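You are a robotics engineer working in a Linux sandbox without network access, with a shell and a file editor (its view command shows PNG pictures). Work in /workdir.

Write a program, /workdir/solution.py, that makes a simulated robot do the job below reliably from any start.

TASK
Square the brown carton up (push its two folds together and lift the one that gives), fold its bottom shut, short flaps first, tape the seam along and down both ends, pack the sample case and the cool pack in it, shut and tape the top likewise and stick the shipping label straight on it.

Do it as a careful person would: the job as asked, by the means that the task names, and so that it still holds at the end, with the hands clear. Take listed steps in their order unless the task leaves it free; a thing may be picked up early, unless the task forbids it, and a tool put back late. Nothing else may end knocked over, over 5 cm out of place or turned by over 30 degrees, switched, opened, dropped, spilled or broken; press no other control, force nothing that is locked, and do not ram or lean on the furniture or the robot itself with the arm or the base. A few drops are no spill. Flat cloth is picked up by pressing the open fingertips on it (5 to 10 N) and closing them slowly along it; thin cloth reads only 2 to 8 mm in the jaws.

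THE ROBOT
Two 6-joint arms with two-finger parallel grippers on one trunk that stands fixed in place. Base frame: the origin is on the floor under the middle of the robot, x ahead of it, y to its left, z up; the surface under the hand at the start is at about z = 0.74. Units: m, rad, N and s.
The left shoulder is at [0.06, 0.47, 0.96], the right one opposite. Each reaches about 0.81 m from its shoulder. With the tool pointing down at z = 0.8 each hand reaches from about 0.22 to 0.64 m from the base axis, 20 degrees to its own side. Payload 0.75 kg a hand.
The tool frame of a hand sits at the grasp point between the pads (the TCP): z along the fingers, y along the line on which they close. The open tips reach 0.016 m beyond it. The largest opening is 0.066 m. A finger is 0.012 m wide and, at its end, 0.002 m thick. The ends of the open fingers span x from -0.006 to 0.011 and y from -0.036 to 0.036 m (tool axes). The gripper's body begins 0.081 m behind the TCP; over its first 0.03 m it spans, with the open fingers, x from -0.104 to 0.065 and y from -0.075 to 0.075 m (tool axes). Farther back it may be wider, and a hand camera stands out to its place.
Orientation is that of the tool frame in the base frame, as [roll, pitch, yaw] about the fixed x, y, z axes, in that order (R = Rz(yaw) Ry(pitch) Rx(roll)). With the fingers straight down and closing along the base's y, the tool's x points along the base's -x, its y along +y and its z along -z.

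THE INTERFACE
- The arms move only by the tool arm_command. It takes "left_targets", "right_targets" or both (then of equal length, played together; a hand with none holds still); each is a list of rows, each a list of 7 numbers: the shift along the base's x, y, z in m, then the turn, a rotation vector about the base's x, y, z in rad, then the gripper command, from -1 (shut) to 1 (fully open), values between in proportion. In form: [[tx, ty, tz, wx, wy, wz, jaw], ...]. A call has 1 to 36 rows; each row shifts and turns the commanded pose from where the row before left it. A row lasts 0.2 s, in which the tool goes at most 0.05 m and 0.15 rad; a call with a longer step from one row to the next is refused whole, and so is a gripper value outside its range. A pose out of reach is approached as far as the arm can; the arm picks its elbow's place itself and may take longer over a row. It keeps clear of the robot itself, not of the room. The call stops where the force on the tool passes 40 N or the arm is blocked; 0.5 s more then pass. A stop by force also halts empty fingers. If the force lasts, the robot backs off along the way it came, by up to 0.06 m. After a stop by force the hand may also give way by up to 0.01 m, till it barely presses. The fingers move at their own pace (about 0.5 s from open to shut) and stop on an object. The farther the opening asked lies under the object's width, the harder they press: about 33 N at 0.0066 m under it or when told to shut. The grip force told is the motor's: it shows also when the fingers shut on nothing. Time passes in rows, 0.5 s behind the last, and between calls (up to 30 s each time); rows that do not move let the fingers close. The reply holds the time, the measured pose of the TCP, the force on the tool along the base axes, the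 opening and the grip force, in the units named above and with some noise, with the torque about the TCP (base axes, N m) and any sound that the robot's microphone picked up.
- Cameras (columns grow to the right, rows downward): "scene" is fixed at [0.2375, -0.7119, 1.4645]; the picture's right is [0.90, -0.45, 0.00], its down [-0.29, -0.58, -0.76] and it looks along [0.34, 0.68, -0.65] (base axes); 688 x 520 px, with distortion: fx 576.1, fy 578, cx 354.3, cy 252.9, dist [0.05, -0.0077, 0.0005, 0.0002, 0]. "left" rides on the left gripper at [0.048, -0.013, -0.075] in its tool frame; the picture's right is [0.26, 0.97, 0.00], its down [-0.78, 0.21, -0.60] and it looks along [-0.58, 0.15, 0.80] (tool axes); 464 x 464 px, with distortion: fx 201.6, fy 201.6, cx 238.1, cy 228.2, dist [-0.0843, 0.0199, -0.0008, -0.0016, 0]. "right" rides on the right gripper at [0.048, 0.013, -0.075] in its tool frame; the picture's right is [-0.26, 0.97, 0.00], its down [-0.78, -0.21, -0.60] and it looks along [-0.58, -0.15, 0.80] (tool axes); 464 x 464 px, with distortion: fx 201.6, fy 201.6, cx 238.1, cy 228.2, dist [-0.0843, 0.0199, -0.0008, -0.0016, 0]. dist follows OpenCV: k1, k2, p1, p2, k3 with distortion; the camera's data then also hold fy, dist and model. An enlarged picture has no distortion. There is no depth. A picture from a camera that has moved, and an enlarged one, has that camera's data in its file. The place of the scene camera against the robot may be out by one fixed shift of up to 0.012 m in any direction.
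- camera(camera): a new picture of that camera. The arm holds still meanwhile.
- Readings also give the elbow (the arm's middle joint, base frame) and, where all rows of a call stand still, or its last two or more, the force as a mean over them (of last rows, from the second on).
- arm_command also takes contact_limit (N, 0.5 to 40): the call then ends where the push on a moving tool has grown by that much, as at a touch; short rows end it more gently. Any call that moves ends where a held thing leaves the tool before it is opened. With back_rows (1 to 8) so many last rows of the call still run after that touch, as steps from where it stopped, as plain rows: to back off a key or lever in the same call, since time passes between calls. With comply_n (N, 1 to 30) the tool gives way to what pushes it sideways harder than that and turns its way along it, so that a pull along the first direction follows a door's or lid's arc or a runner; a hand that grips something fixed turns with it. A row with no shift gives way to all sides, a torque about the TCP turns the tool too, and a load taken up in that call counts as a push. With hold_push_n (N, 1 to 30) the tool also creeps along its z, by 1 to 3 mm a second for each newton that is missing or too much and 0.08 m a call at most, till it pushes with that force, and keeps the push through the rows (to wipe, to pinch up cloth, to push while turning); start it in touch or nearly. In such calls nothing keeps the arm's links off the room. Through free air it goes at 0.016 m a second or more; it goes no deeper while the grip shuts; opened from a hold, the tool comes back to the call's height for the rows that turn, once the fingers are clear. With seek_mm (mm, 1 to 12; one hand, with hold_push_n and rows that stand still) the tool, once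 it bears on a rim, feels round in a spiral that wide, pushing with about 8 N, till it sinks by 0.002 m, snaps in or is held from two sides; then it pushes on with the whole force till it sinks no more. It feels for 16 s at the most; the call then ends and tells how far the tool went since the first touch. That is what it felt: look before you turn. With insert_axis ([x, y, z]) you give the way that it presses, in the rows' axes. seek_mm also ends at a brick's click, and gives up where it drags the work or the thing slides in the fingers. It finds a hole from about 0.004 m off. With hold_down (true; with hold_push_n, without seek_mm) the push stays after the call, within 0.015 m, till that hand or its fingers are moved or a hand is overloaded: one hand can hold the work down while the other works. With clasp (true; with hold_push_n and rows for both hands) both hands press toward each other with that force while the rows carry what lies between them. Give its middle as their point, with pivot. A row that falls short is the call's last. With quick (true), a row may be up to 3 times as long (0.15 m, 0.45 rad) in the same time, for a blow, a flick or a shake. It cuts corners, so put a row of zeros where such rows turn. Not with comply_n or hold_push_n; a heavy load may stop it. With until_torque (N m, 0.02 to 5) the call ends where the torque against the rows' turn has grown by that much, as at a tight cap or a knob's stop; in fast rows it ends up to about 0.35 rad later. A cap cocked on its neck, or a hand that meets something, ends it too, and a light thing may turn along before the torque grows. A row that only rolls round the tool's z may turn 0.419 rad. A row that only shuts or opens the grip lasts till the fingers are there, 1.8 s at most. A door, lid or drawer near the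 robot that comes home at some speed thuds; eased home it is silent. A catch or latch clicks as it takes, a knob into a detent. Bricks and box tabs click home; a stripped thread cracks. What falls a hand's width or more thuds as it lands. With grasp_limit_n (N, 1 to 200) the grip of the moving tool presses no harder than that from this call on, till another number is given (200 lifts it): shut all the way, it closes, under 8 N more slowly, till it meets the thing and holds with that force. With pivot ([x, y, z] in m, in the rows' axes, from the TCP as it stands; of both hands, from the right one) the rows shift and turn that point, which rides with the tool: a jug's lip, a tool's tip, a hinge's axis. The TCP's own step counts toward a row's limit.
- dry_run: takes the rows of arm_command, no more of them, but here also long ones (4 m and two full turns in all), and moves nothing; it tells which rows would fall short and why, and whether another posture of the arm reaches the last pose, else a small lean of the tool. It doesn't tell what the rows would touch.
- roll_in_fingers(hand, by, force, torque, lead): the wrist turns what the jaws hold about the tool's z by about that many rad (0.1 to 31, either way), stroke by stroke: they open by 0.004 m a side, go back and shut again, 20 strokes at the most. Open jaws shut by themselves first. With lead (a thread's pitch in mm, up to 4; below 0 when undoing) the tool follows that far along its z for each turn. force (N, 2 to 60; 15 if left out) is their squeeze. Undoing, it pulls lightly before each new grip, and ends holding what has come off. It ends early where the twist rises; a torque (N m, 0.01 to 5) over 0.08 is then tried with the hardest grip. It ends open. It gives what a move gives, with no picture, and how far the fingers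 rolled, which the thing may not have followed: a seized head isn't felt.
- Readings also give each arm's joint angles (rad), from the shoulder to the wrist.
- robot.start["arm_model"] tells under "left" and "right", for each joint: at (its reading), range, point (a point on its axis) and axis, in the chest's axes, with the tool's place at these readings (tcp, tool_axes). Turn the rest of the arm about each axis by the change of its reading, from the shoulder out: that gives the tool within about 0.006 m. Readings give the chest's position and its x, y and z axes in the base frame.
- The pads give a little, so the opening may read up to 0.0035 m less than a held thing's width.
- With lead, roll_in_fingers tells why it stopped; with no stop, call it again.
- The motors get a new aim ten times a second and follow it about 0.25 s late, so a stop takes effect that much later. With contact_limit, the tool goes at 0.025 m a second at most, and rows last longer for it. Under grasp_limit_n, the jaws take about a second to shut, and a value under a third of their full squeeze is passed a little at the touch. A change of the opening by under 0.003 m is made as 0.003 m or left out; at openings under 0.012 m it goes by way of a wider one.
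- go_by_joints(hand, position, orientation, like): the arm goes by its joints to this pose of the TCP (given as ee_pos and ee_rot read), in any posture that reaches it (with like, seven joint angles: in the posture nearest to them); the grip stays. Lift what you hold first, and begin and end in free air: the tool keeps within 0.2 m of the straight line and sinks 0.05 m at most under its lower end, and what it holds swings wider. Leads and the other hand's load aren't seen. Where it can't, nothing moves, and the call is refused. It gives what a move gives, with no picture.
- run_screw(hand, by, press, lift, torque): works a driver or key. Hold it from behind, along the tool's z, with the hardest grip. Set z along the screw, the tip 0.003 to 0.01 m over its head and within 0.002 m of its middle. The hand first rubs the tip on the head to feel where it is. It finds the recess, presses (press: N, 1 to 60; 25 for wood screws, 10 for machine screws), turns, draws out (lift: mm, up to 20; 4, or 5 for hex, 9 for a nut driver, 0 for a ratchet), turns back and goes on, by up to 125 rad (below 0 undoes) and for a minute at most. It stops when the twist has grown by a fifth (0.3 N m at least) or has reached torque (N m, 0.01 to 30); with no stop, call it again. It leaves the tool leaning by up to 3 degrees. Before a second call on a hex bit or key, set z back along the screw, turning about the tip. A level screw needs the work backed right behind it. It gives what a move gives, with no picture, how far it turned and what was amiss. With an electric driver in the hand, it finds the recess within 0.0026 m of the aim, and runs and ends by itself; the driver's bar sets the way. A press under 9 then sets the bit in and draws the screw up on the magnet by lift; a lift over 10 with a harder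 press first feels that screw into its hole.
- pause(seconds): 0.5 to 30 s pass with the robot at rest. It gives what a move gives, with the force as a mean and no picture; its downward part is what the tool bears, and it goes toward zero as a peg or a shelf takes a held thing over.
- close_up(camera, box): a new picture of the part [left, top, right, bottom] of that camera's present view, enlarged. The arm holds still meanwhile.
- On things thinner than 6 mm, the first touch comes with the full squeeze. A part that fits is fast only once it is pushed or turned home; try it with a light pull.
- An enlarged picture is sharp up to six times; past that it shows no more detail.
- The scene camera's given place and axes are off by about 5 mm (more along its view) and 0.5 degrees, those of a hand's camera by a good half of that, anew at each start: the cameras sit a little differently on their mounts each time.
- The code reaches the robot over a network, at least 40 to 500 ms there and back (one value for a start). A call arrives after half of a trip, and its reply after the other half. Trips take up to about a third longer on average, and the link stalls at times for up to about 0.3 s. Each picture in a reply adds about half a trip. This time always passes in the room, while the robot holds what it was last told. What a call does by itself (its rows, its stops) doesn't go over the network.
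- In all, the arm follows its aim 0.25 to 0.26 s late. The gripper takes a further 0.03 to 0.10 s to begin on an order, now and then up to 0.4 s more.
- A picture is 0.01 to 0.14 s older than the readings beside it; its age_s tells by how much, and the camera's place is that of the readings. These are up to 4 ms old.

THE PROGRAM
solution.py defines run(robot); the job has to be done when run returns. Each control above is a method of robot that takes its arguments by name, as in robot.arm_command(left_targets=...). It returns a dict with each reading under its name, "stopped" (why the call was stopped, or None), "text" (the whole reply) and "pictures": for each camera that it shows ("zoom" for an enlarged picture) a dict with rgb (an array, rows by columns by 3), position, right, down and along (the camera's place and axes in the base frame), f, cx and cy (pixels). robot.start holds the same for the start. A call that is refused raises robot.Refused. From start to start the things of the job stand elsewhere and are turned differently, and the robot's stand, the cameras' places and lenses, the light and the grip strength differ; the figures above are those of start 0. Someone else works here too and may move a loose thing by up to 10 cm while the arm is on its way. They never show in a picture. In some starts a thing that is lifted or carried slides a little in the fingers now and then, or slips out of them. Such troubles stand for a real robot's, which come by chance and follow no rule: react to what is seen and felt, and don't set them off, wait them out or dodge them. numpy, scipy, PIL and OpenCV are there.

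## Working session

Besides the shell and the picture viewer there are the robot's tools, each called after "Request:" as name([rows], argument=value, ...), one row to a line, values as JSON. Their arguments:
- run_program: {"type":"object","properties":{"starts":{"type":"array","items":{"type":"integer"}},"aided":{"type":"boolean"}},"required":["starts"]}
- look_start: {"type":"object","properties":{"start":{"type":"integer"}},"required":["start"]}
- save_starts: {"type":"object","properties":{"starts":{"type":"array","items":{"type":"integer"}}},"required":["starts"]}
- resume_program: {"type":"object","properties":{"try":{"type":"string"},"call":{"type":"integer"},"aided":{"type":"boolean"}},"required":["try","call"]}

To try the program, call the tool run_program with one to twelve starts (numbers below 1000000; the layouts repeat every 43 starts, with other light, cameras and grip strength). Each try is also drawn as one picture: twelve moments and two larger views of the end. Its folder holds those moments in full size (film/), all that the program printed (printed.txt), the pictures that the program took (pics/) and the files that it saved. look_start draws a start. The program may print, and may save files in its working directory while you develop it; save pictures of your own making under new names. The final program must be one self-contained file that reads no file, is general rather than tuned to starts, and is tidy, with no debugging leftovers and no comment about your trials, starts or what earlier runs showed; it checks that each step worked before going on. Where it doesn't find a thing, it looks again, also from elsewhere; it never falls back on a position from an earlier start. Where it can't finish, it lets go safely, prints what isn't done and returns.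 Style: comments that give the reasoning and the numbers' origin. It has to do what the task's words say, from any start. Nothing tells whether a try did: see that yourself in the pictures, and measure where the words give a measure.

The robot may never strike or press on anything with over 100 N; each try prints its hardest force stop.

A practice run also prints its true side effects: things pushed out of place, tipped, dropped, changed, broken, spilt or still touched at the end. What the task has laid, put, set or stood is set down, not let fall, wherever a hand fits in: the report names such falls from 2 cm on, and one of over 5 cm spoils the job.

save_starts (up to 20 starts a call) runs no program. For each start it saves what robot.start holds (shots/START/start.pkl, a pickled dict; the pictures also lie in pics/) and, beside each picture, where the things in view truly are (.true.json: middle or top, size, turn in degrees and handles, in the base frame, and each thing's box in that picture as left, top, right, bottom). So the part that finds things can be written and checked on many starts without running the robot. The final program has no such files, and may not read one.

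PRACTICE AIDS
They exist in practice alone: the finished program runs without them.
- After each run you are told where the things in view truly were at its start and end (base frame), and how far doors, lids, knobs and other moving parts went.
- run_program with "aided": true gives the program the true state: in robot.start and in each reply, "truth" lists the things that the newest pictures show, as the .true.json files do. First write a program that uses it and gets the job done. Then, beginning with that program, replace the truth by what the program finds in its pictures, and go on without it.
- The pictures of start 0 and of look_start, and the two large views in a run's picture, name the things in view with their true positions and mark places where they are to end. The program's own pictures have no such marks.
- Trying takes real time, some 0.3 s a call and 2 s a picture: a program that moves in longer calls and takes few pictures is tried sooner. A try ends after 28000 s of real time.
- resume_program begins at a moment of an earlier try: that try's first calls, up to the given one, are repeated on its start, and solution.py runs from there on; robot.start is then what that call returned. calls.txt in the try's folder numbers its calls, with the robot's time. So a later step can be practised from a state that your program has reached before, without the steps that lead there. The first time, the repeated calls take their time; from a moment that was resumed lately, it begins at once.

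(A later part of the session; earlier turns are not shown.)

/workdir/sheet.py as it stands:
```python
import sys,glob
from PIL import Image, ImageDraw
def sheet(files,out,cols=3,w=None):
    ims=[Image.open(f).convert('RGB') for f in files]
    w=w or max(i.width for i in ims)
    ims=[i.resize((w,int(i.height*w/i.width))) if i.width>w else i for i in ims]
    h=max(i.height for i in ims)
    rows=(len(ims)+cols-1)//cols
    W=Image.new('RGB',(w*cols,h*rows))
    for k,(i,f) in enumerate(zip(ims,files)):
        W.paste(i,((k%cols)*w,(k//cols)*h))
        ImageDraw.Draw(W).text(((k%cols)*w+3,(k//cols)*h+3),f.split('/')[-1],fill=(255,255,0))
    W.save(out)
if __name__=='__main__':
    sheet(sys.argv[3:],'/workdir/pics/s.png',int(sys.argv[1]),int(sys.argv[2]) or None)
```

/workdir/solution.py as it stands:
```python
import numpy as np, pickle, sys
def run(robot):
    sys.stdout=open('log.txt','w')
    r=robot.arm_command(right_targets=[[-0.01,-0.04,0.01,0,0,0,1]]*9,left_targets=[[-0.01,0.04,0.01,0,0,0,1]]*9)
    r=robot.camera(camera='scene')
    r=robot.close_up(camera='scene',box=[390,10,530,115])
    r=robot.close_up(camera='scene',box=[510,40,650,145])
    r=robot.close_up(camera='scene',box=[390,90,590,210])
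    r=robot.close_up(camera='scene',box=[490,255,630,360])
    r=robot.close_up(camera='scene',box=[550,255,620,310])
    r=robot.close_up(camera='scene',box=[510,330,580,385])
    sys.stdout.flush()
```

View /workdir/pics/s.png

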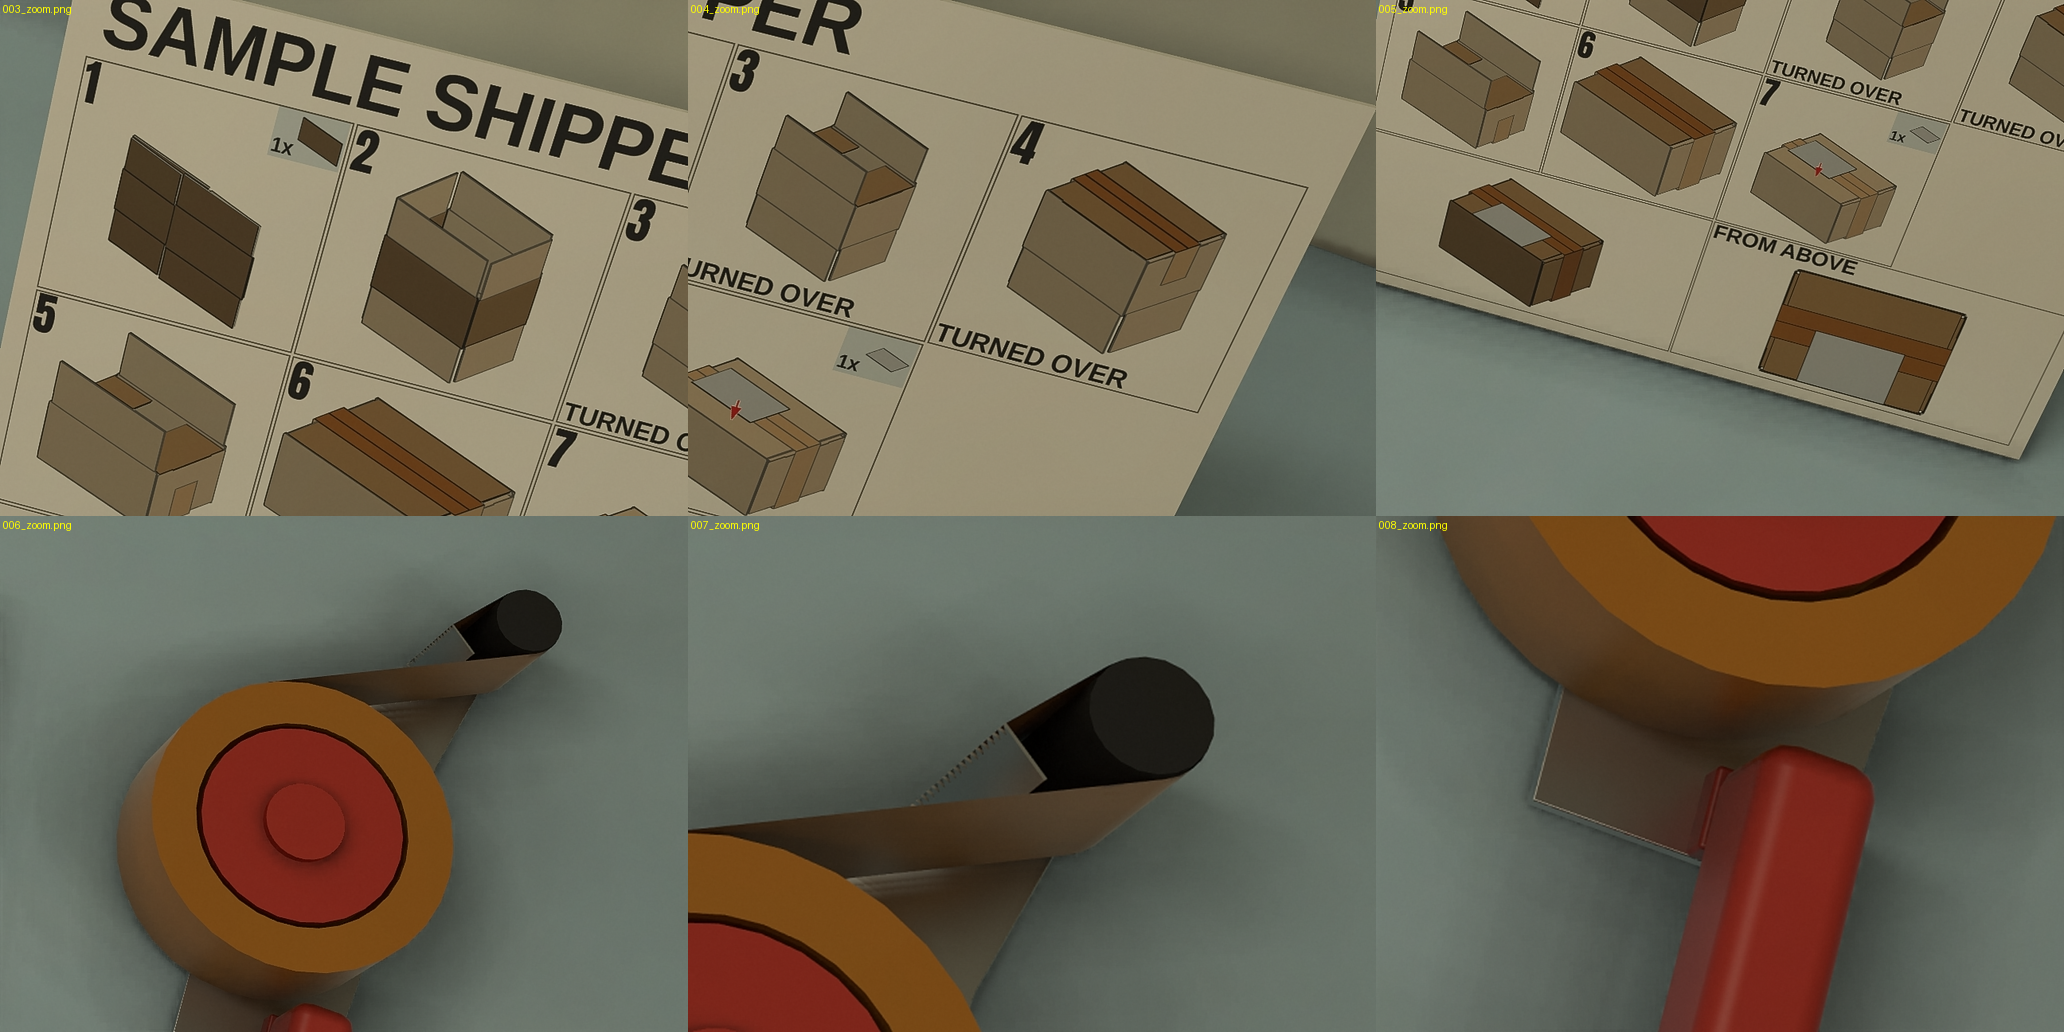

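```bash
mkdir -p /workdir/dev; cd /workdir
cat > dev/base.py <<'E'
import sys, time, pickle
import numpy as np, cv2
from scipy.spatial.transform import Rotation as Rot
from scipy.optimize import least_squares
np.set_printoptions(precision=4, suppress=True, linewidth=200)
TABLE=0.74
def unit(v):
    v=np.asarray(v,float); return v/np.linalg.norm(v)
def rot(v): return Rot.from_rotvec(np.asarray(v,float)).as_matrix()
def rotvec(R): return Rot.from_matrix(R).as_rotvec()
def rx(a): return rot([a,0,0])
def ry(a): return rot([0,a,0])
def rz(a): return rot([0,0,a])
rad=np.radians; deg=np.degrees
def V(*a): return np.array(a,float)
def frame(z,y=None,x=None):
    z=unit(z)
    if y is not None:
        y=np.asarray(y,float); y=unit(y-z*(y@z)); x=np.cross(y,z)
    else:
        x=np.asarray(x,float); x=unit(x-z*(x@z)); y=np.cross(z,x)
    return np.column_stack([x,y,z])
J=[0,1,3,4,5,6]
class Kin:
    def __init__(s,m,chest=(0,0,0.96)):
        s.at=np.array(m['at'])[J]; s.rng=np.array(m['range'])[J]
        s.pt=np.array(m['point'])[J]+chest; s.ax=np.array([unit(a) for a in np.array(m['axis'])[J]])
        s.tcp=np.array(m['tcp'])+chest
        u,_,vt=np.linalg.svd(np.array(m['tool_axes']).T); s.R0=u@vt
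    def chain(s,q):
        R=np.eye(3); t=np.zeros(3); P=[];A=[]
        for i in range(6):
            P.append(R@s.pt[i]+t); A.append(R@s.ax[i])
            a=s.ax[i]; d=q[i]-s.at[i]
            K=np.array([[0,-a[2],a[1]],[a[2],0,-a[0]],[-a[1],a[0],0]])
            Ri=np.eye(3)+np.sin(d)*K+(1-np.cos(d))*K@K
            t=R@(s.pt[i]-Ri@s.pt[i])+t; R=R@Ri
        return R@s.tcp+t,R@s.R0,np.array(P),np.array(A)
    def fk(s,q): return s.chain(q)[:2]
    def jac(s,q):
        p,R,P,A=s.chain(q)
        return np.vstack([np.cross(A,p-P).T,A.T])
    def ik(s,p,R,q0,n=60):
        q=np.array(q0,float)
        for _ in range(n):
            p1,R1,P,A=s.chain(q)
            e=np.r_[p-p1,0.2*rotvec(R@R1.T)]
            if e@e<1e-10: break
            Jm=np.vstack([np.cross(A,p1-P).T,0.2*A.T])
            dq=Jm.T@np.linalg.solve(Jm@Jm.T+1e-5*np.eye(6),e)
            q=np.clip(q+dq*min(1,0.4/np.abs(dq).max()),s.rng[:,0],s.rng[:,1])
        return q,np.linalg.norm(e)
E
cat > dev/bot.py <<'E'
HANDS=('left','right')
class Bot:
    def __init__(s,robot):
        s.r=robot; s.last=robot.start; s.n=0; s.T={}
        st=pickle.load(open('/workdir/shots/0/start.pkl','rb'))
        s.kin={h:Kin(st['arm_model'][h]) for h in HANDS}
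        s.cmd={h:s.pose(h) for h in HANDS}
        s.jaw={h:float(np.clip(s.last[h+'_grip_width']/0.033-1,-1,1)) for h in HANDS}
        for h in HANDS:
            if s.last[h+'_gripper_force']>5: s.jaw[h]=-1
        s.note(robot.start); s.hist=[]
    def note(s,r):
        if r.get('truth'):
            s.T={}
            for t in r['truth']: s.T[t['name'].replace('brown carton ','')]=t
    def pose(s,h): return np.array(s.last[h+'_ee_pos']),Rot.from_euler('xyz',s.last[h+'_ee_rot']).as_matrix()
    def q(s,h): return np.array(s.last[h+'_joint angles'])[J]
    def call(s,name,**k):
        r=getattr(s.r,name)(**k); s.n+=1
        if 'left_ee_pos' in r: s.last=r
        s.note(r)
        s.hist.append((name,k,{a:b for a,b in r.items() if a!='pictures'},{h:s.cmd[h] for h in HANDS}))
        return r
    def pic(s,cam='scene'):
        return s.call('camera',camera=cam)['pictures'][cam]
    def zoom(s,cam,box): return s.call('close_up',camera=cam,box=[int(b) for b in box])['pictures']['zoom']
    def zoom_at(s,p,half=0.2,cam='scene'):
        if not hasattr(s,'scene'): s.scene=s.r.start['pictures'].get('scene') or s.pic()
        c=s.scene; d=np.asarray(p)-c['position']; z=d@c['along']
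        u=c['cx']+c['f']*(d@c['right'])/z; v=c['cy']+c['f']*(d@c['down'])/z; w=half*c['f']/z
        return s.zoom(cam,[max(0,u-w*1.33),max(0,v-w),min(688,u+w*1.33),min(520,v+w)])
    def move(s,left=None,right=None,step=0.03,turn=0.12,hold=0,**kw):
        """each a list of (p,R,jaw) waypoints; played together"""
        W={h:w for h,w in (('left',left),('right',right)) if w is not None}
        W={h:([w] if isinstance(w,tuple) else list(w)) for h,w in W.items()}
        N=max(len(w) for w in W.values())
        rows={h:[] for h in W}; cur={h:(s.cmd[h][0],s.cmd[h][1],s.jaw[h]) for h in W}
        for i in range(N):
            n=1; d={}
            for h,w in W.items():
                t=list(w[min(i,len(w)-1)])+[None]*2
                t=tuple(cur[h][k] if t[k] is None else t[k] for k in range(3))
                dp=np.asarray(t[0])-cur[h][0]; dr=rotvec(t[1]@cur[h][1].T); d[h]=(dp,dr,t[2]); cur[h]=t
                n=max(n,int(np.ceil(np.linalg.norm(dp)/step-1e-6)),int(np.ceil(np.linalg.norm(dr)/turn-1e-6)))
            for h in W: rows[h]+=[[*map(float,d[h][0]/n),*map(float,d[h][1]/n),float(d[h][2])]]*n
        for h in W: rows[h]+=[[0,0,0,0,0,0,float(cur[h][2])]]*hold
        n=len(next(iter(rows.values())))
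        for h in W: s.cmd[h]=(np.asarray(cur[h][0],float),cur[h][1]); s.jaw[h]=cur[h][2]
        for k in range(0,n,36):
            r=s.call('arm_command',**{h+'_targets':rows[h][k:k+36] for h in W},**kw)
            if r['stopped']:
                print('  STOP',r['stopped'])
                for h in W: s.cmd[h]=s.pose(h)
                break
        return r
    def joints(s,h,p,R,like=None):
        k={} if like is None else {'like':[float(x) for x in np.insert(like,2,0)]}
        r=s.call('go_by_joints',hand=h,position=[float(x) for x in p],orientation=[float(x) for x in Rot.from_matrix(R).as_euler('xyz')],**k)
        s.cmd[h]=(np.asarray(p,float),R); return r
    def show(s,tag='',hands=HANDS):
        o='[%d t%.0f] %s'%(s.n,s.last['t'],tag)
        for h in hands:
            p,R=s.pose(h)
            o+=' |%s p%s e%s er%s F%s w%.1f'%(h[0],np.round(p,3),np.round((p-s.cmd[h][0])*1e3).astype(int),np.round(deg(rotvec(R@s.cmd[h][1].T))).astype(int),np.round(s.last[h+'_contact_force']).astype(int),1e3*s.last[h+'_grip_width'])
        extra=[k+':'+str(v) for k,v in s.last.items() if not k.startswith(('left_','right_','chest','left joints','right joints')) and k not in ('stopped','text','t','truth','pictures','arm_model')]
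        print(o,*extra)
    def carton(s):
        o='    '
        c=s.T.get('brown carton')
        if c: o+='C%s yaw%s tilt%s '%(c['centre'],c['yaw'],c['tilt'])
        for k,t in sorted(s.T.items()):
            if 'now' in t: o+=''.join(w[0] for w in k.split())+':%d '%t['now']
        print(o)
def run(robot):
    sys.stdout=open('log.txt','w',buffering=1)
    b=Bot(robot)
    try: main(b)
    finally: pickle.dump(b.hist,open('hist.pkl','wb'))
E
cat > mk.sh <<'E'
#!/bin/bash
cd /workdir; cat dev/base.py dev/bot.py "$@" > solution.py; python3 -m py_compile solution.py
E
cat > last.sh <<'E'
#!/bin/bash
ls -d /workdir/runs/* | sort -V | tail -1
E
chmod +x mk.sh last.sh
cat > dev/e1.py <<'E'
def main(b):
    c=b.T['brown carton']; C=np.array(c['centre']); Rc=rz(rad(c['yaw'])); C[2]=TABLE
    P=lambda x,y,z: C+Rc@V(x,y,z)
    print(b.last['pictures'].keys())
    # left: stop at fold A, right: push fold C
    RL=Rc@frame([0.4,0,-1],y=[0,1,0]); RR=Rc@frame([-0.6,0,-1],y=[0,-1,0])
    for h,p,R in (('left',P(-.12,0,.05),RL),('right',P(.27,0,.05),RR)):
        print(h,b.kin[h].ik(p,R,b.q(h)),R[:,0])
    r=b.move(left=(P(-.125,0,.08),RL,-0.2),right=(P(.275,0,.08),RR,-0.2)); b.show('over'); print(r['pictures'].keys())
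    for i in range(3): b.move(left=(None,),right=(None,)); b.show('still')
    b.pic()
    for h,x in (('left',-.125),('right',.275)):
        r=b.move(**{h:(P(x,0,0.0),)},contact_limit=5); b.show('down'); print(r['text'][:200])
        b.move(**{h:(None,)}); b.show('still')
    b.pic(); b.pic('left'); b.pic('right'); b.carton()
E
./mk.sh dev/e1.py
```

```text
(no output)
```

Request:
run_program(starts=[24], aided=true)

```text
start 24: the program ran to its end; ended at 16 s after 12 calls; force stops 0; side effects: none; picture: runs/008_start24/film.png
truly, at the start (base frame, m): brown carton middle [0.367, -0.028, 0.742], turned -90.0 degrees; sample case middle [0.414, 0.22, 0.771], turned -90.0 degrees; brown carton inside top [0.322, -0.028, 0.816], turned -90.0 degrees; cool pack middle [0.31, 0.22, 0.761], turned -90.0 degrees; shipping label middle [0.536, 0.19, 0.815], turned -90.0 degrees; brown carton left wall middle [0.367, 0.005, 0.748], turned to 2.0 degrees (shut 90.0, open 0.0); brown carton left bottom flap middle [0.283, 0.005, 0.748], turned to 0.0 degrees (shut 90.0, open 0.0); brown carton front bottom flap middle [0.279, -0.028, 0.742], turned to 0.0 degrees (shut 90.0, open 0.0); brown carton back wall middle [0.367, -0.173, 0.751], turned to 178.0 degrees (shut 90.0, open 0.0); brown carton left top flap middle [0.451, 0.005, 0.748], turned to 0.0 degrees (shut 90.0, open 0.0); brown carton back bottom flap middle [0.279, -0.173, 0.751], turned to 0.0 degrees (shut 90.0, open 0.0); brown carton front top flap middle [0.455, -0.028, 0.742], turned to 0.0 degrees (shut 90.0, open 0.0); brown carton back top flap middle [0.455, -0.173, 0.751], turned to 0.0 degrees (shut 90.0, open 0.0); cold goods tray middle [0.362, 0.22, 0.748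], turned -90.0 degrees; label feeder middle [0.562, 0.19, 0.777], turned -90.0 degrees; red tape gun middle [0.407, -0.4, 0.769], turned 0.0 degrees
truly, at the end (base frame, m): brown carton middle [0.367, -0.028, 0.742], turned -90.0 degrees; sample case middle [0.414, 0.22, 0.771], turned -90.0 degrees; brown carton inside top [0.322, -0.028, 0.816], turned -90.0 degrees; cool pack middle [0.31, 0.22, 0.761], turned -90.0 degrees; shipping label middle [0.536, 0.19, 0.815], turned -90.0 degrees; brown carton left wall middle [0.367, 0.005, 0.748], turned to 2.0 degrees (shut 90.0, open 0.0); brown carton right wall middle [0.367, -0.206, 0.744], turned to 2.0 degrees (shut 90.0, open 0.0); red tape gun middle [0.407, -0.4, 0.769], turned 0.0 degrees; brown carton left bottom flap middle [0.283, 0.005, 0.748], turned to 0.0 degrees (shut 90.0, open 0.0); cold goods tray middle [0.362, 0.22, 0.748], turned -90.0 degrees; brown carton left top flap middle [0.451, 0.005, 0.748], turned to 0.0 degrees (shut 90.0, open 0.0); brown carton right bottom flap middle [0.283, -0.206, 0.744], turned to -0.0 degrees (shut 90.0, open 0.0); brown carton back wall middle [0.367, -0.173, 0.751], turned to 178.0 degrees (shut 90.0, open 0.0); brown carton right top flap middle [0.451, -0.206, 0.744], turned to -0.0 degrees (shut 90.0, open 0.0); brown carton front bottom flap middle [0.279, -0.028, 0.742], turned to 0.0 degrees (shut 90.0, open 0.0); brown carton front top flap middle [0.455, -0.028, 0.742], turned to 0.0 degrees (shut 90.0, open 0.0)
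truly, parts that move: brown carton left wall turns from 90 (shut) to 0 (open) degrees: 2 at the start, 2 to 2 on the way, 2 at the end; brown carton left bottom flap turns from 90 (shut) to 0 (open) degrees: 0 at the start, 0 to 0 on the way, 0 at the end; brown carton front bottom flap turns from 90 (shut) to 0 (open) degrees: 0 at the start, 0 to 0 on the way, 0 at the end; brown carton back wall turns from 90 (shut) to 0 (open) degrees: 178 at the start, 178 to 178 on the way, 178 at the end; brown carton left top flap turns from 90 (shut) to 0 (open) degrees: 0 at the start, 0 to 0 on the way, 0 at the end; brown carton back bottom flap turns from 90 (shut) to 0 (open) degrees: 0 at the start, 0 to 0 on the way, 0 at the end; brown carton front top flap turns from 90 (shut) to 0 (open) degrees: 0 at the start, 0 to 0 on the way, 0 at the end; brown carton back top flap turns from 90 (shut) to 0 (open) degrees: 0 at the start, 0 to 0 on the way, 0 at the end
```

```bash
cd /workdir; L=$(./last.sh); cat $L/log.txt; python3 sheet.py 2 0 $(ls $L/pics/*.png | tail -n +4)
```

```text
dict_keys(['scene', 'right', 'left'])
left (array([ 0.7804,  0.5722,  1.7482,  0.483 ,  0.603 , -1.1622]), np.float64(3.201138899500652e-07)) [-0.      0.9285 -0.3714]
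right (array([ 0.2223,  0.3619,  2.245 ,  0.9752,  0.6503, -2.1795]), np.float64(3.69327483239542e-08)) [ 0.     -0.8575 -0.5145]
[1 t3] over |l p[0.361 0.1   0.821] e[-6  3  1] er[0 1 0] F[-3  3  1] w25.9 |r p[ 0.366 -0.304  0.829] e[-1 -1  9] er[0 1 0] F[1 1 1] w25.9
dict_keys([])
[2 t4] still |l p[0.362 0.099 0.821] e[-5  2  1] er[0 1 0] F[-4  2  1] w25.9 |r p[ 0.366 -0.304  0.829] e[-1 -1  9] er[0 1 0] F[1 0 2] w25.9
[3 t5] still |l p[0.362 0.099 0.821] e[-5  2  1] er[0 1 0] F[-3  3  2] w25.9 |r p[ 0.366 -0.304  0.828] e[-1 -1  9] er[0 1 0] F[ 0 -1  2] w25.9
[4 t6] still |l p[0.362 0.099 0.821] e[-5  2  1] er[0 1 0] F[-4  3  2] w25.9 |r p[ 0.366 -0.304  0.828] e[-1 -1  9] er[0 1 0] F[1 1 1] w25.9
  STOP stopped in row 3 (left hand): the force on the tool changed by as much as was asked; the commanded pose now lies on the row's line, as far along as the tool got
[6 t10] down |l p[0.364 0.097 0.758] e[0 0 0] er[0 0 0] F[-1  0  4] w25.8 |r p[ 0.365 -0.304  0.828] e[-2 -1  8] er[1 1 0] F[-1  0 -1] w25.9 stopped in row 3 (left hand):the force on the tool changed by as much as was asked; the commanded pose now lies on the row's line, as far along as the tool got
t: 9.6
left_ee_pos: [0.364, 0.0966, 0.7576]
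left_ee_rot: [-3.122, 0.384, 1.571]
left_contact_force: [-0.6, -0.2, 4.0]
left_wrist_torque: [-0.01, -0.11, 0.11]
left_grip_width: 0.0258
left_gripper_force
[7 t10] still |l p[0.364 0.097 0.758] e[0 0 0] er[0 0 0] F[0 1 1] w25.8 |r p[ 0.365 -0.304  0.828] e[-2 -1  8] er[1 1 0] F[-2  0 -1] w25.9
  STOP stopped in row 3 (right hand): the force on the tool changed by as much as was asked; the commanded pose now lies on the row's line, as far along as the tool got
[8 t14] down |l p[0.364 0.097 0.758] e[0 0 0] er[0 0 0] F[ 0  0 -1] w25.9 |r p[ 0.366 -0.303  0.759] e[0 0 0] er[0 0 0] F[ 1 -2  5] w25.6 stopped in row 3 (right hand):the force on the tool changed by as much as was asked; the commanded pose now lies on the row's line, as far along as the tool got
t: 14.4
left_ee_pos: [0.3639, 0.0967, 0.7577]
left_ee_rot: [-3.124, 0.382, 1.567]
left_contact_force: [-0.3, -0.4, -1.1]
left_wrist_torque: [-0.01, 0.03, 0.02]
left_grip_width: 0.0259
left_gripper_for
[9 t15] still |l p[0.364 0.097 0.758] e[0 0 0] er[0 0 0] F[ 0  1 -1] w25.9 |r p[ 0.366 -0.303  0.759] e[0 0 0] er[0 0 0] F[2 1 2] w26.1
    C[0.367, -0.028, 0.742] yaw-90.0 tilt0 bw:178 fbf:0 ftf:0 lbf:0 ltf:0 lw:2 rbf:0 rtf:0 rw:2 
```

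View /workdir/pics/s.png

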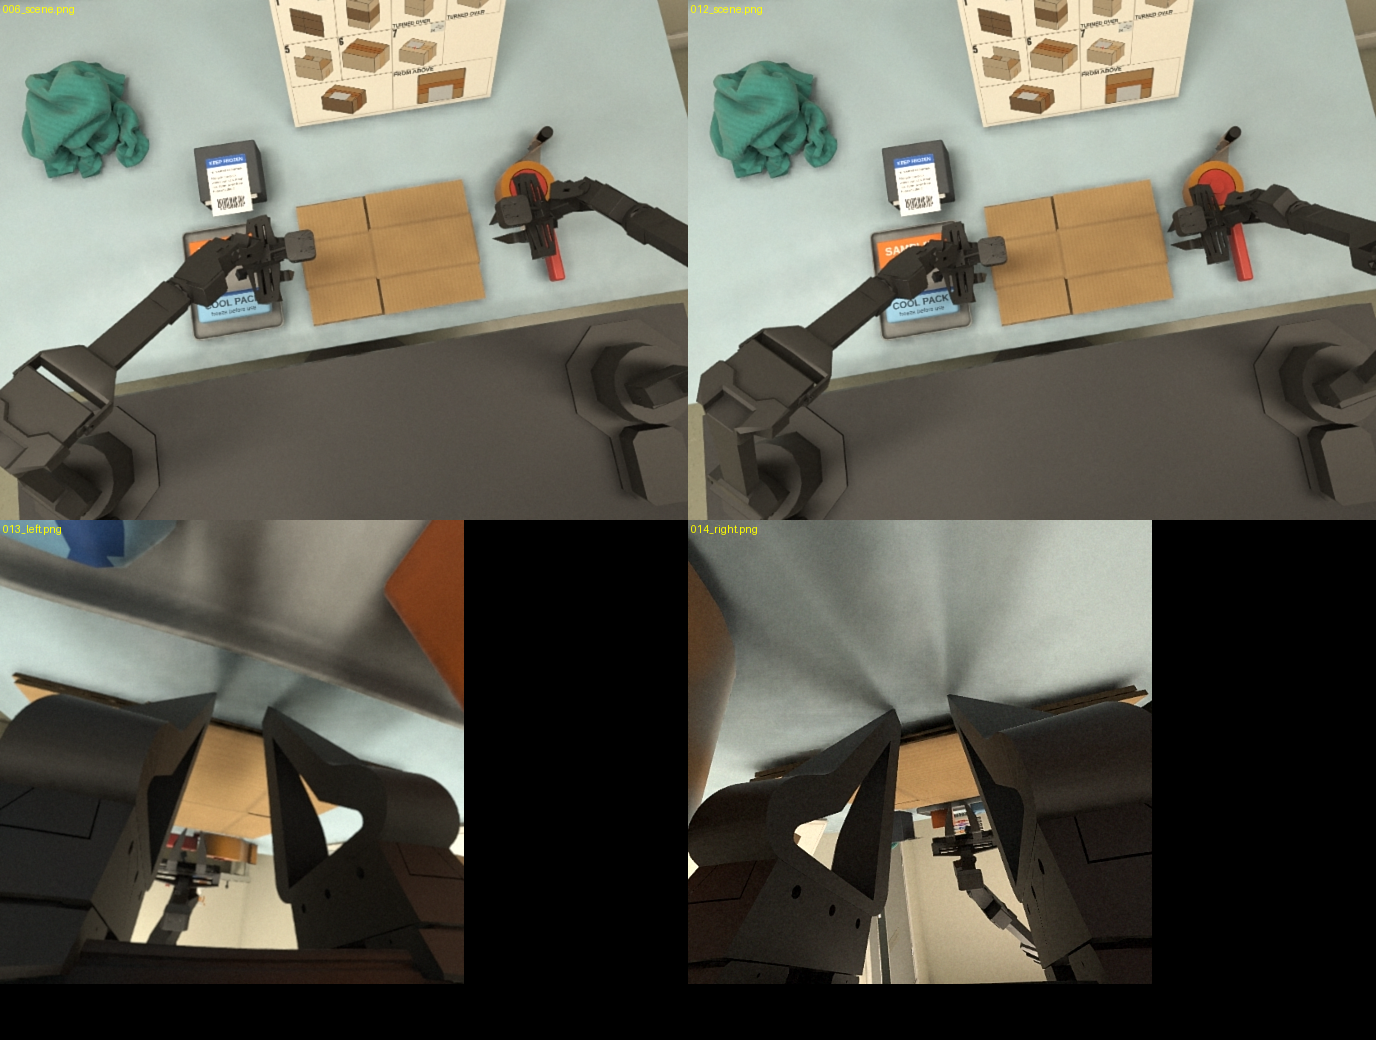

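```bash
cd /workdir; sed -i "s/print('  STOP',r\['stopped'\])/print('  STOP',r['stopped'][:70])/; s/'left joints','right joints'))/'left joints','right joints','stopped'))/" dev/bot.py; cat > dev/e2.py <<'E'
def main(b):
    C=V(.367,-.028,TABLE); Rc=rz(rad(-90))
    P=lambda x,y,z: C+Rc@V(x,y,z)
    tip=lambda p,R: (p-0.016*R[:,2],R)
    RL=Rc@frame([0.4,0,-1],y=[0,1,0]); RR=Rc@frame([-0.6,0,-1],y=[0,-1,0])
    b.move(left=(b.cmd['left'][0]+Rc@V(.008,0,0.001),),right=(b.cmd['right'][0]+Rc@V(-.016,0,0.001),),step=0.005); b.show('in'); b.carton()
    for ths in ([5,10,15],[25,35,45],[55,65,75],[82,90],[100,110]):
        W=[]
        for th in rad(ths):
            r=0.143-0.02*min(1,th/0.5)
            W.append(tip(P(.105+r*np.cos(th)+0.008*np.sin(th),0,.004+r*np.sin(th)),RR))
        b.move(right=W,step=0.01); b.show(str(ths[-1])); b.zoom_at(P(.05,0,.05)); b.carton()
    b.move(right=tip(P(.19,0,.13),RR),step=0.01); b.show('back'); b.zoom_at(P(.05,0,.05)); b.carton()
    b.move(right=tip(P(.27,0,.13),RR),step=0.01); b.show('back'); b.carton()
    for i in range(3): b.call('pause',seconds=5); b.carton()
E
./mk.sh dev/e2.py
```

```text
(no output)
```

Request:
resume_program(try="runs/008_start24", call=12, aided=true)

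```text
start 24: the program ran to its end; ended at 50 s after 18 calls; force stops 0; side effects: shipper left is still touched; picture: runs/009_start24/film.png
truly, at the start (base frame, m): brown carton middle [0.367, -0.028, 0.742], turned -90.0 degrees; sample case middle [0.414, 0.22, 0.771], turned -90.0 degrees; brown carton inside top [0.322, -0.028, 0.816], turned -90.0 degrees; cool pack middle [0.31, 0.22, 0.761], turned -90.0 degrees; shipping label middle [0.536, 0.19, 0.815], turned -90.0 degrees; brown carton left wall middle [0.367, 0.005, 0.748], turned to 2.0 degrees (shut 90.0, open 0.0); brown carton left bottom flap middle [0.283, 0.005, 0.748], turned to 0.0 degrees (shut 90.0, open 0.0); brown carton front bottom flap middle [0.279, -0.028, 0.742], turned to 0.0 degrees (shut 90.0, open 0.0); brown carton back wall middle [0.367, -0.173, 0.751], turned to 178.0 degrees (shut 90.0, open 0.0); brown carton left top flap middle [0.451, 0.005, 0.748], turned to 0.0 degrees (shut 90.0, open 0.0); brown carton back bottom flap middle [0.279, -0.173, 0.751], turned to 0.0 degrees (shut 90.0, open 0.0); brown carton front top flap middle [0.455, -0.028, 0.742], turned to 0.0 degrees (shut 90.0, open 0.0); brown carton back top flap middle [0.455, -0.173, 0.751], turned to 0.0 degrees (shut 90.0, open 0.0); cold goods tray middle [0.362, 0.22, 0.748], turned -90.0 degrees; label feeder middle [0.562, 0.19, 0.777], turned -90.0 degrees; red tape gun middle [0.407, -0.4, 0.769], turned 0.0 degrees
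truly, at the end (base frame, m): brown carton middle [0.367, -0.021, 0.742], turned -90.0 degrees; sample case middle [0.414, 0.22, 0.771], turned -90.0 degrees; brown carton inside top [0.322, -0.02, 0.816], turned -90.0 degrees; cool pack middle [0.31, 0.22, 0.761], turned -90.0 degrees; shipping label middle [0.536, 0.19, 0.815], turned -90.0 degrees; brown carton left wall middle [0.367, 0.012, 0.748], turned to 2.0 degrees (shut 90.0, open 0.0); brown carton left bottom flap middle [0.284, 0.013, 0.748], turned to 0.0 degrees (shut 90.0, open 0.0); brown carton left top flap middle [0.451, 0.011, 0.748], turned to 0.0 degrees (shut 90.0, open 0.0); cold goods tray middle [0.362, 0.22, 0.748], turned -90.0 degrees; brown carton front bottom flap middle [0.279, -0.02, 0.742], turned to 0.0 degrees (shut 90.0, open 0.0); brown carton front top flap middle [0.455, -0.021, 0.742], turned to 0.0 degrees (shut 90.0, open 0.0); red tape gun middle [0.407, -0.4, 0.769], turned 0.0 degrees; brown carton right wall middle [0.366, -0.198, 0.744], turned to 2.0 degrees (shut 90.0, open 0.0); brown carton back wall middle [0.366, -0.165, 0.751], turned to 178.0 degrees (shut 90.0, open 0.0); brown carton right top flap middle [0.449, -0.199, 0.744], turned to -0.0 degrees (shut 90.0, open 0.0); brown carton right bottom flap middle [0.282, -0.197, 0.744], turned to -0.0 degrees (shut 90.0, open 0.0)
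truly, parts that move: brown carton left wall turns from 90 (shut) to 0 (open) degrees: 2 at the start, 2 to 2 on the way, 2 at the end; brown carton left bottom flap turns from 90 (shut) to 0 (open) degrees: 0 at the start, 0 to 0 on the way, 0 at the end; brown carton front bottom flap turns from 90 (shut) to 0 (open) degrees: 0 at the start, 0 to 0 on the way, 0 at the end; brown carton back wall turns from 90 (shut) to 0 (open) degrees: 178 at the start, 178 to 178 on the way, 178 at the end; brown carton left top flap turns from 90 (shut) to 0 (open) degrees: 0 at the start, 0 to 0 on the way, 0 at the end; brown carton back bottom flap turns from 90 (shut) to 0 (open) degrees: 0 at the start, 0 to 0 on the way, 0 at the end; brown carton front top flap turns from 90 (shut) to 0 (open) degrees: 0 at the start, 0 to 0 on the way, 0 at the end; brown carton back top flap turns from 90 (shut) to 0 (open) degrees: 0 at the start, 0 to 0 on the way, 0 at the end
```

```bash
cd /workdir; L=$(./last.sh); echo $L; cat $L/log.txt; python3 sheet.py 3 500 $(ls $L/pics/*zoom.png)
```

```text
/workdir/runs/009_start24
[1 t17] in |l p[0.364 0.092 0.76 ] e[0 3 2] er[0 0 0] F[-4  3  1] w25.9 |r p[ 0.367 -0.303  0.76 ] e[  1 -15   0] er[ 0  1 -2] F[ -8 -13  14] w25.0
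    C[0.367, -0.028, 0.742] yaw-90.0 tilt0 bw:178 fbf:0 ftf:0 lbf:0 ltf:0 lw:2 rbf:0 rtf:0 rw:2 
[2 t19] 15 |l p[0.364 0.091 0.761] e[1 2 3] er[0 0 0] F[-3  2  0] w25.9 |r p[ 0.361 -0.276  0.783] e[-6 -4 -9] er[-1  1 -1] F[ 0  0 -3] w25.9
    C[0.367, -0.02, 0.742] yaw-90.0 tilt0 bbf:0 bw:178 fbf:0 lbf:0 ltf:0 lw:2 rbf:0 rtf:0 rw:2 
[5 t22] 45 |l p[0.365 0.091 0.761] e[1 2 3] er[0 0 0] F[-2  3  2] w25.9 |r p[ 0.364 -0.237  0.834] e[ -4  -3 -10] er[-1  1 -1] F[ 0  0 -4] w25.9
    C[0.367, -0.02, 0.742] yaw-90.0 tilt0 bbf:0 btf:0 bw:178 fbf:0 lbf:0 ltf:0 lw:2 rbf:0 rtf:0 rw:2 
[7 t24] 75 |l p[0.365 0.091 0.761] e[1 2 3] er[0 0 0] F[-2  2  1] w25.9 |r p[ 0.365 -0.184  0.871] e[-2 -3 -6] er[-1  1  0] F[-3 -1 -1] w25.9
    C[0.367, -0.02, 0.742] yaw-90.0 tilt0 bbf:0 btf:0 bw:178 fbf:0 ftf:0 lbf:0 ltf:0 lw:2 rbf:0 rw:2 
[9 t26] 90 |l p[0.365 0.091 0.761] e[1 2 3] er[0 0 0] F[-1  1  0] w25.9 |r p[ 0.365 -0.153  0.878] e[-2 -3 -3] er[-1  1  0] F[-4 -4  1] w25.9
    C[0.367, -0.02, 0.742] yaw-90.0 tilt0 bbf:0 btf:0 bw:178 fbf:0 ftf:0 lbf:0 ltf:0 lw:2 rbf:0 rw:2 
[11 t28] 110 |l p[0.365 0.09  0.761] e[1 1 3] er[0 0 0] F[-2  2  0] w25.9 |r p[ 0.365 -0.112  0.869] e[-2 -5 -4] er[-1  1  0] F[-4 -3  1] w25.9
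    C[0.367, -0.02, 0.742] yaw-90.0 tilt0 bbf:0 btf:0 bw:178 fbf:0 ftf:0 lbf:0 ltf:0 lw:2 rbf:0 rw:2 
[13 t31] back |l p[0.365 0.09  0.761] e[1 1 3] er[0 0 0] F[-2  1  0] w25.9 |r p[ 0.368 -0.226  0.878] e[ 0  0 -6] er[-1  1  0] F[ 5  3 -3] w25.9
    C[0.367, -0.02, 0.742] yaw-90.0 tilt0 btf:0 bw:178 fbf:0 ftf:0 lbf:0 ltf:0 lw:2 rbf:0 rtf:0 rw:2 
[15 t33] back |l p[0.365 0.09  0.761] e[1 1 3] er[0 0 0] F[0 1 1] w25.9 |r p[ 0.37  -0.306  0.882] e[ 3  0 -2] er[-1  1 -1] F[ 5  0 -2] w25.9
    C[0.367, -0.02, 0.742] yaw-90.0 tilt0 bw:178 fbf:0 ftf:0 lbf:0 ltf:0 lw:2 rbf:0 rtf:0 rw:2 
    C[0.367, -0.02, 0.742] yaw-90.0 tilt0 bw:178 fbf:0 ftf:0 lbf:0 ltf:0 lw:2 rbf:0 rtf:0 rw:2 
    C[0.367, -0.021, 0.742] yaw-90.0 tilt0 bw:178 fbf:0 ftf:0 lbf:0 ltf:0 lw:2 rbf:0 rtf:0 rw:2 
    C[0.367, -0.021, 0.742] yaw-90.0 tilt0 bw:178 fbf:0 ftf:0 lbf:0 ltf:0 lw:2 rbf:0 rtf:0 rw:2 
```

View /workdir/pics/s.png

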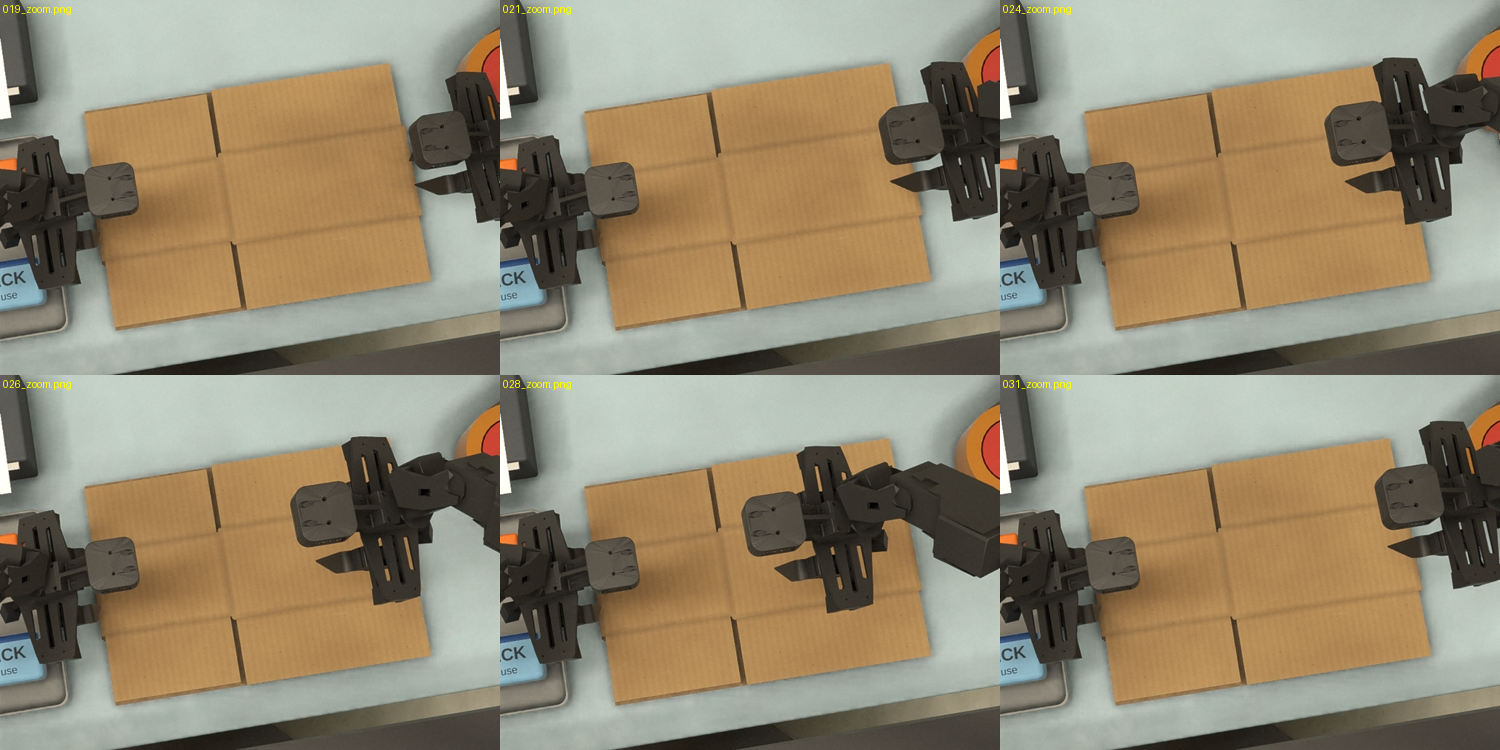

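```bash
cd /workdir; cat > dev/vis.py <<'E'
def project(c,P):
    d=np.asarray(P,float)-c['position']; z=d@np.asarray(c['along'])
    x=(d@np.asarray(c['right']))/z; y=(d@np.asarray(c['down']))/z
    if 'dist' in c:
        k1,k2,p1,p2,k3=c['dist']; r2=x*x+y*y; g=1+r2*(k1+r2*(k2+r2*k3))
        x,y=x*g+2*p1*x*y+p2*(r2+2*x*x),y*g+p1*(r2+2*y*y)+2*p2*x*y
    return np.stack([c['cx']+c['f']*x,c['cy']+c.get('fy',c['f'])*y],-1)
def rays(c,uv):
    uv=np.asarray(uv,float); x0=(uv[...,0]-c['cx'])/c['f']; y0=(uv[...,1]-c['cy'])/c.get('fy',c['f']); x,y=x0,y0
    if 'dist' in c:
        k1,k2,p1,p2,k3=c['dist']
        for _ in range(12):
            r2=x*x+y*y; g=1+r2*(k1+r2*(k2+r2*k3))
            x,y=(x0-2*p1*x*y-p2*(r2+2*x*x))/g,(y0-p1*(r2+2*y*y)-2*p2*x*y)/g
    return x[...,None]*np.asarray(c['right'])+y[...,None]*np.asarray(c['down'])+np.asarray(c['along'])
def on_level(c,uv,z):
    d=rays(c,uv); return np.asarray(c['position'])+d*((z-c['position'][2])/d[...,2])[...,None]
def ortho(c,O,ex,ey,w,h,res):
    """picture of plane: col along ex, row along ey, centred on O"""
    a,b=np.meshgrid((np.arange(w)-w/2)*res,(np.arange(h)-h/2)*res)
    uv=project(c,np.asarray(O)+a[...,None]*ex+b[...,None]*ey).astype(np.float32)
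    return cv2.remap(c['rgb'],uv[...,0],uv[...,1],cv2.INTER_LINEAR)
E
cat > dev/off.py <<'E'
exec(open('/workdir/dev/base.py').read()); exec(open('/workdir/dev/vis.py').read())
import json,glob
from PIL import Image, ImageDraw
def load(f):
    c=json.load(open(f[:-4]+'.json')); c={k:(np.array(v) if isinstance(v,list) else v) for k,v in c.items()}
    c['rgb']=np.array(Image.open(f).convert('RGB')); return c
ST=pickle.load(open('/workdir/shots/0/start.pkl','rb'))
KIN={h:Kin(ST['arm_model'][h]) for h in ('left','right')}
def save(a,f='/workdir/pics/s.png'): Image.fromarray(a).save(f)
E
python3 - <<'E'
exec(open('/workdir/dev/off.py').read())
out=[]
for f,C,yaw in (('runs/007_start1/pics/002_scene.png',(.47,-.502),4),('runs/007_start1/pics/006_zoom.png',(.47,-.502),4),('runs/006_start0/pics/002_zoom.png',(.463,-.362),3)):
    c=load(f); R=rz(rad(yaw))
    im=ortho(c,V(*C,.797),R[:,0],-R[:,1],1400,600,0.00025)
    im=np.clip(im*1.4,0,255).astype(np.uint8)
    for k in range(-17,18): cv2.line(im,(700+k*40,0),(700+k*40,600),(255,255,255) if k%5==0 else (90,90,90),1)
    for k in range(-7,8): cv2.line(im,(0,300+k*40),(1400,300+k*40),(255,255,255) if k%5==0 else (90,90,90),1)
    out.append(im)
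save(np.vstack(out))
E
```

```text
(no output)
```

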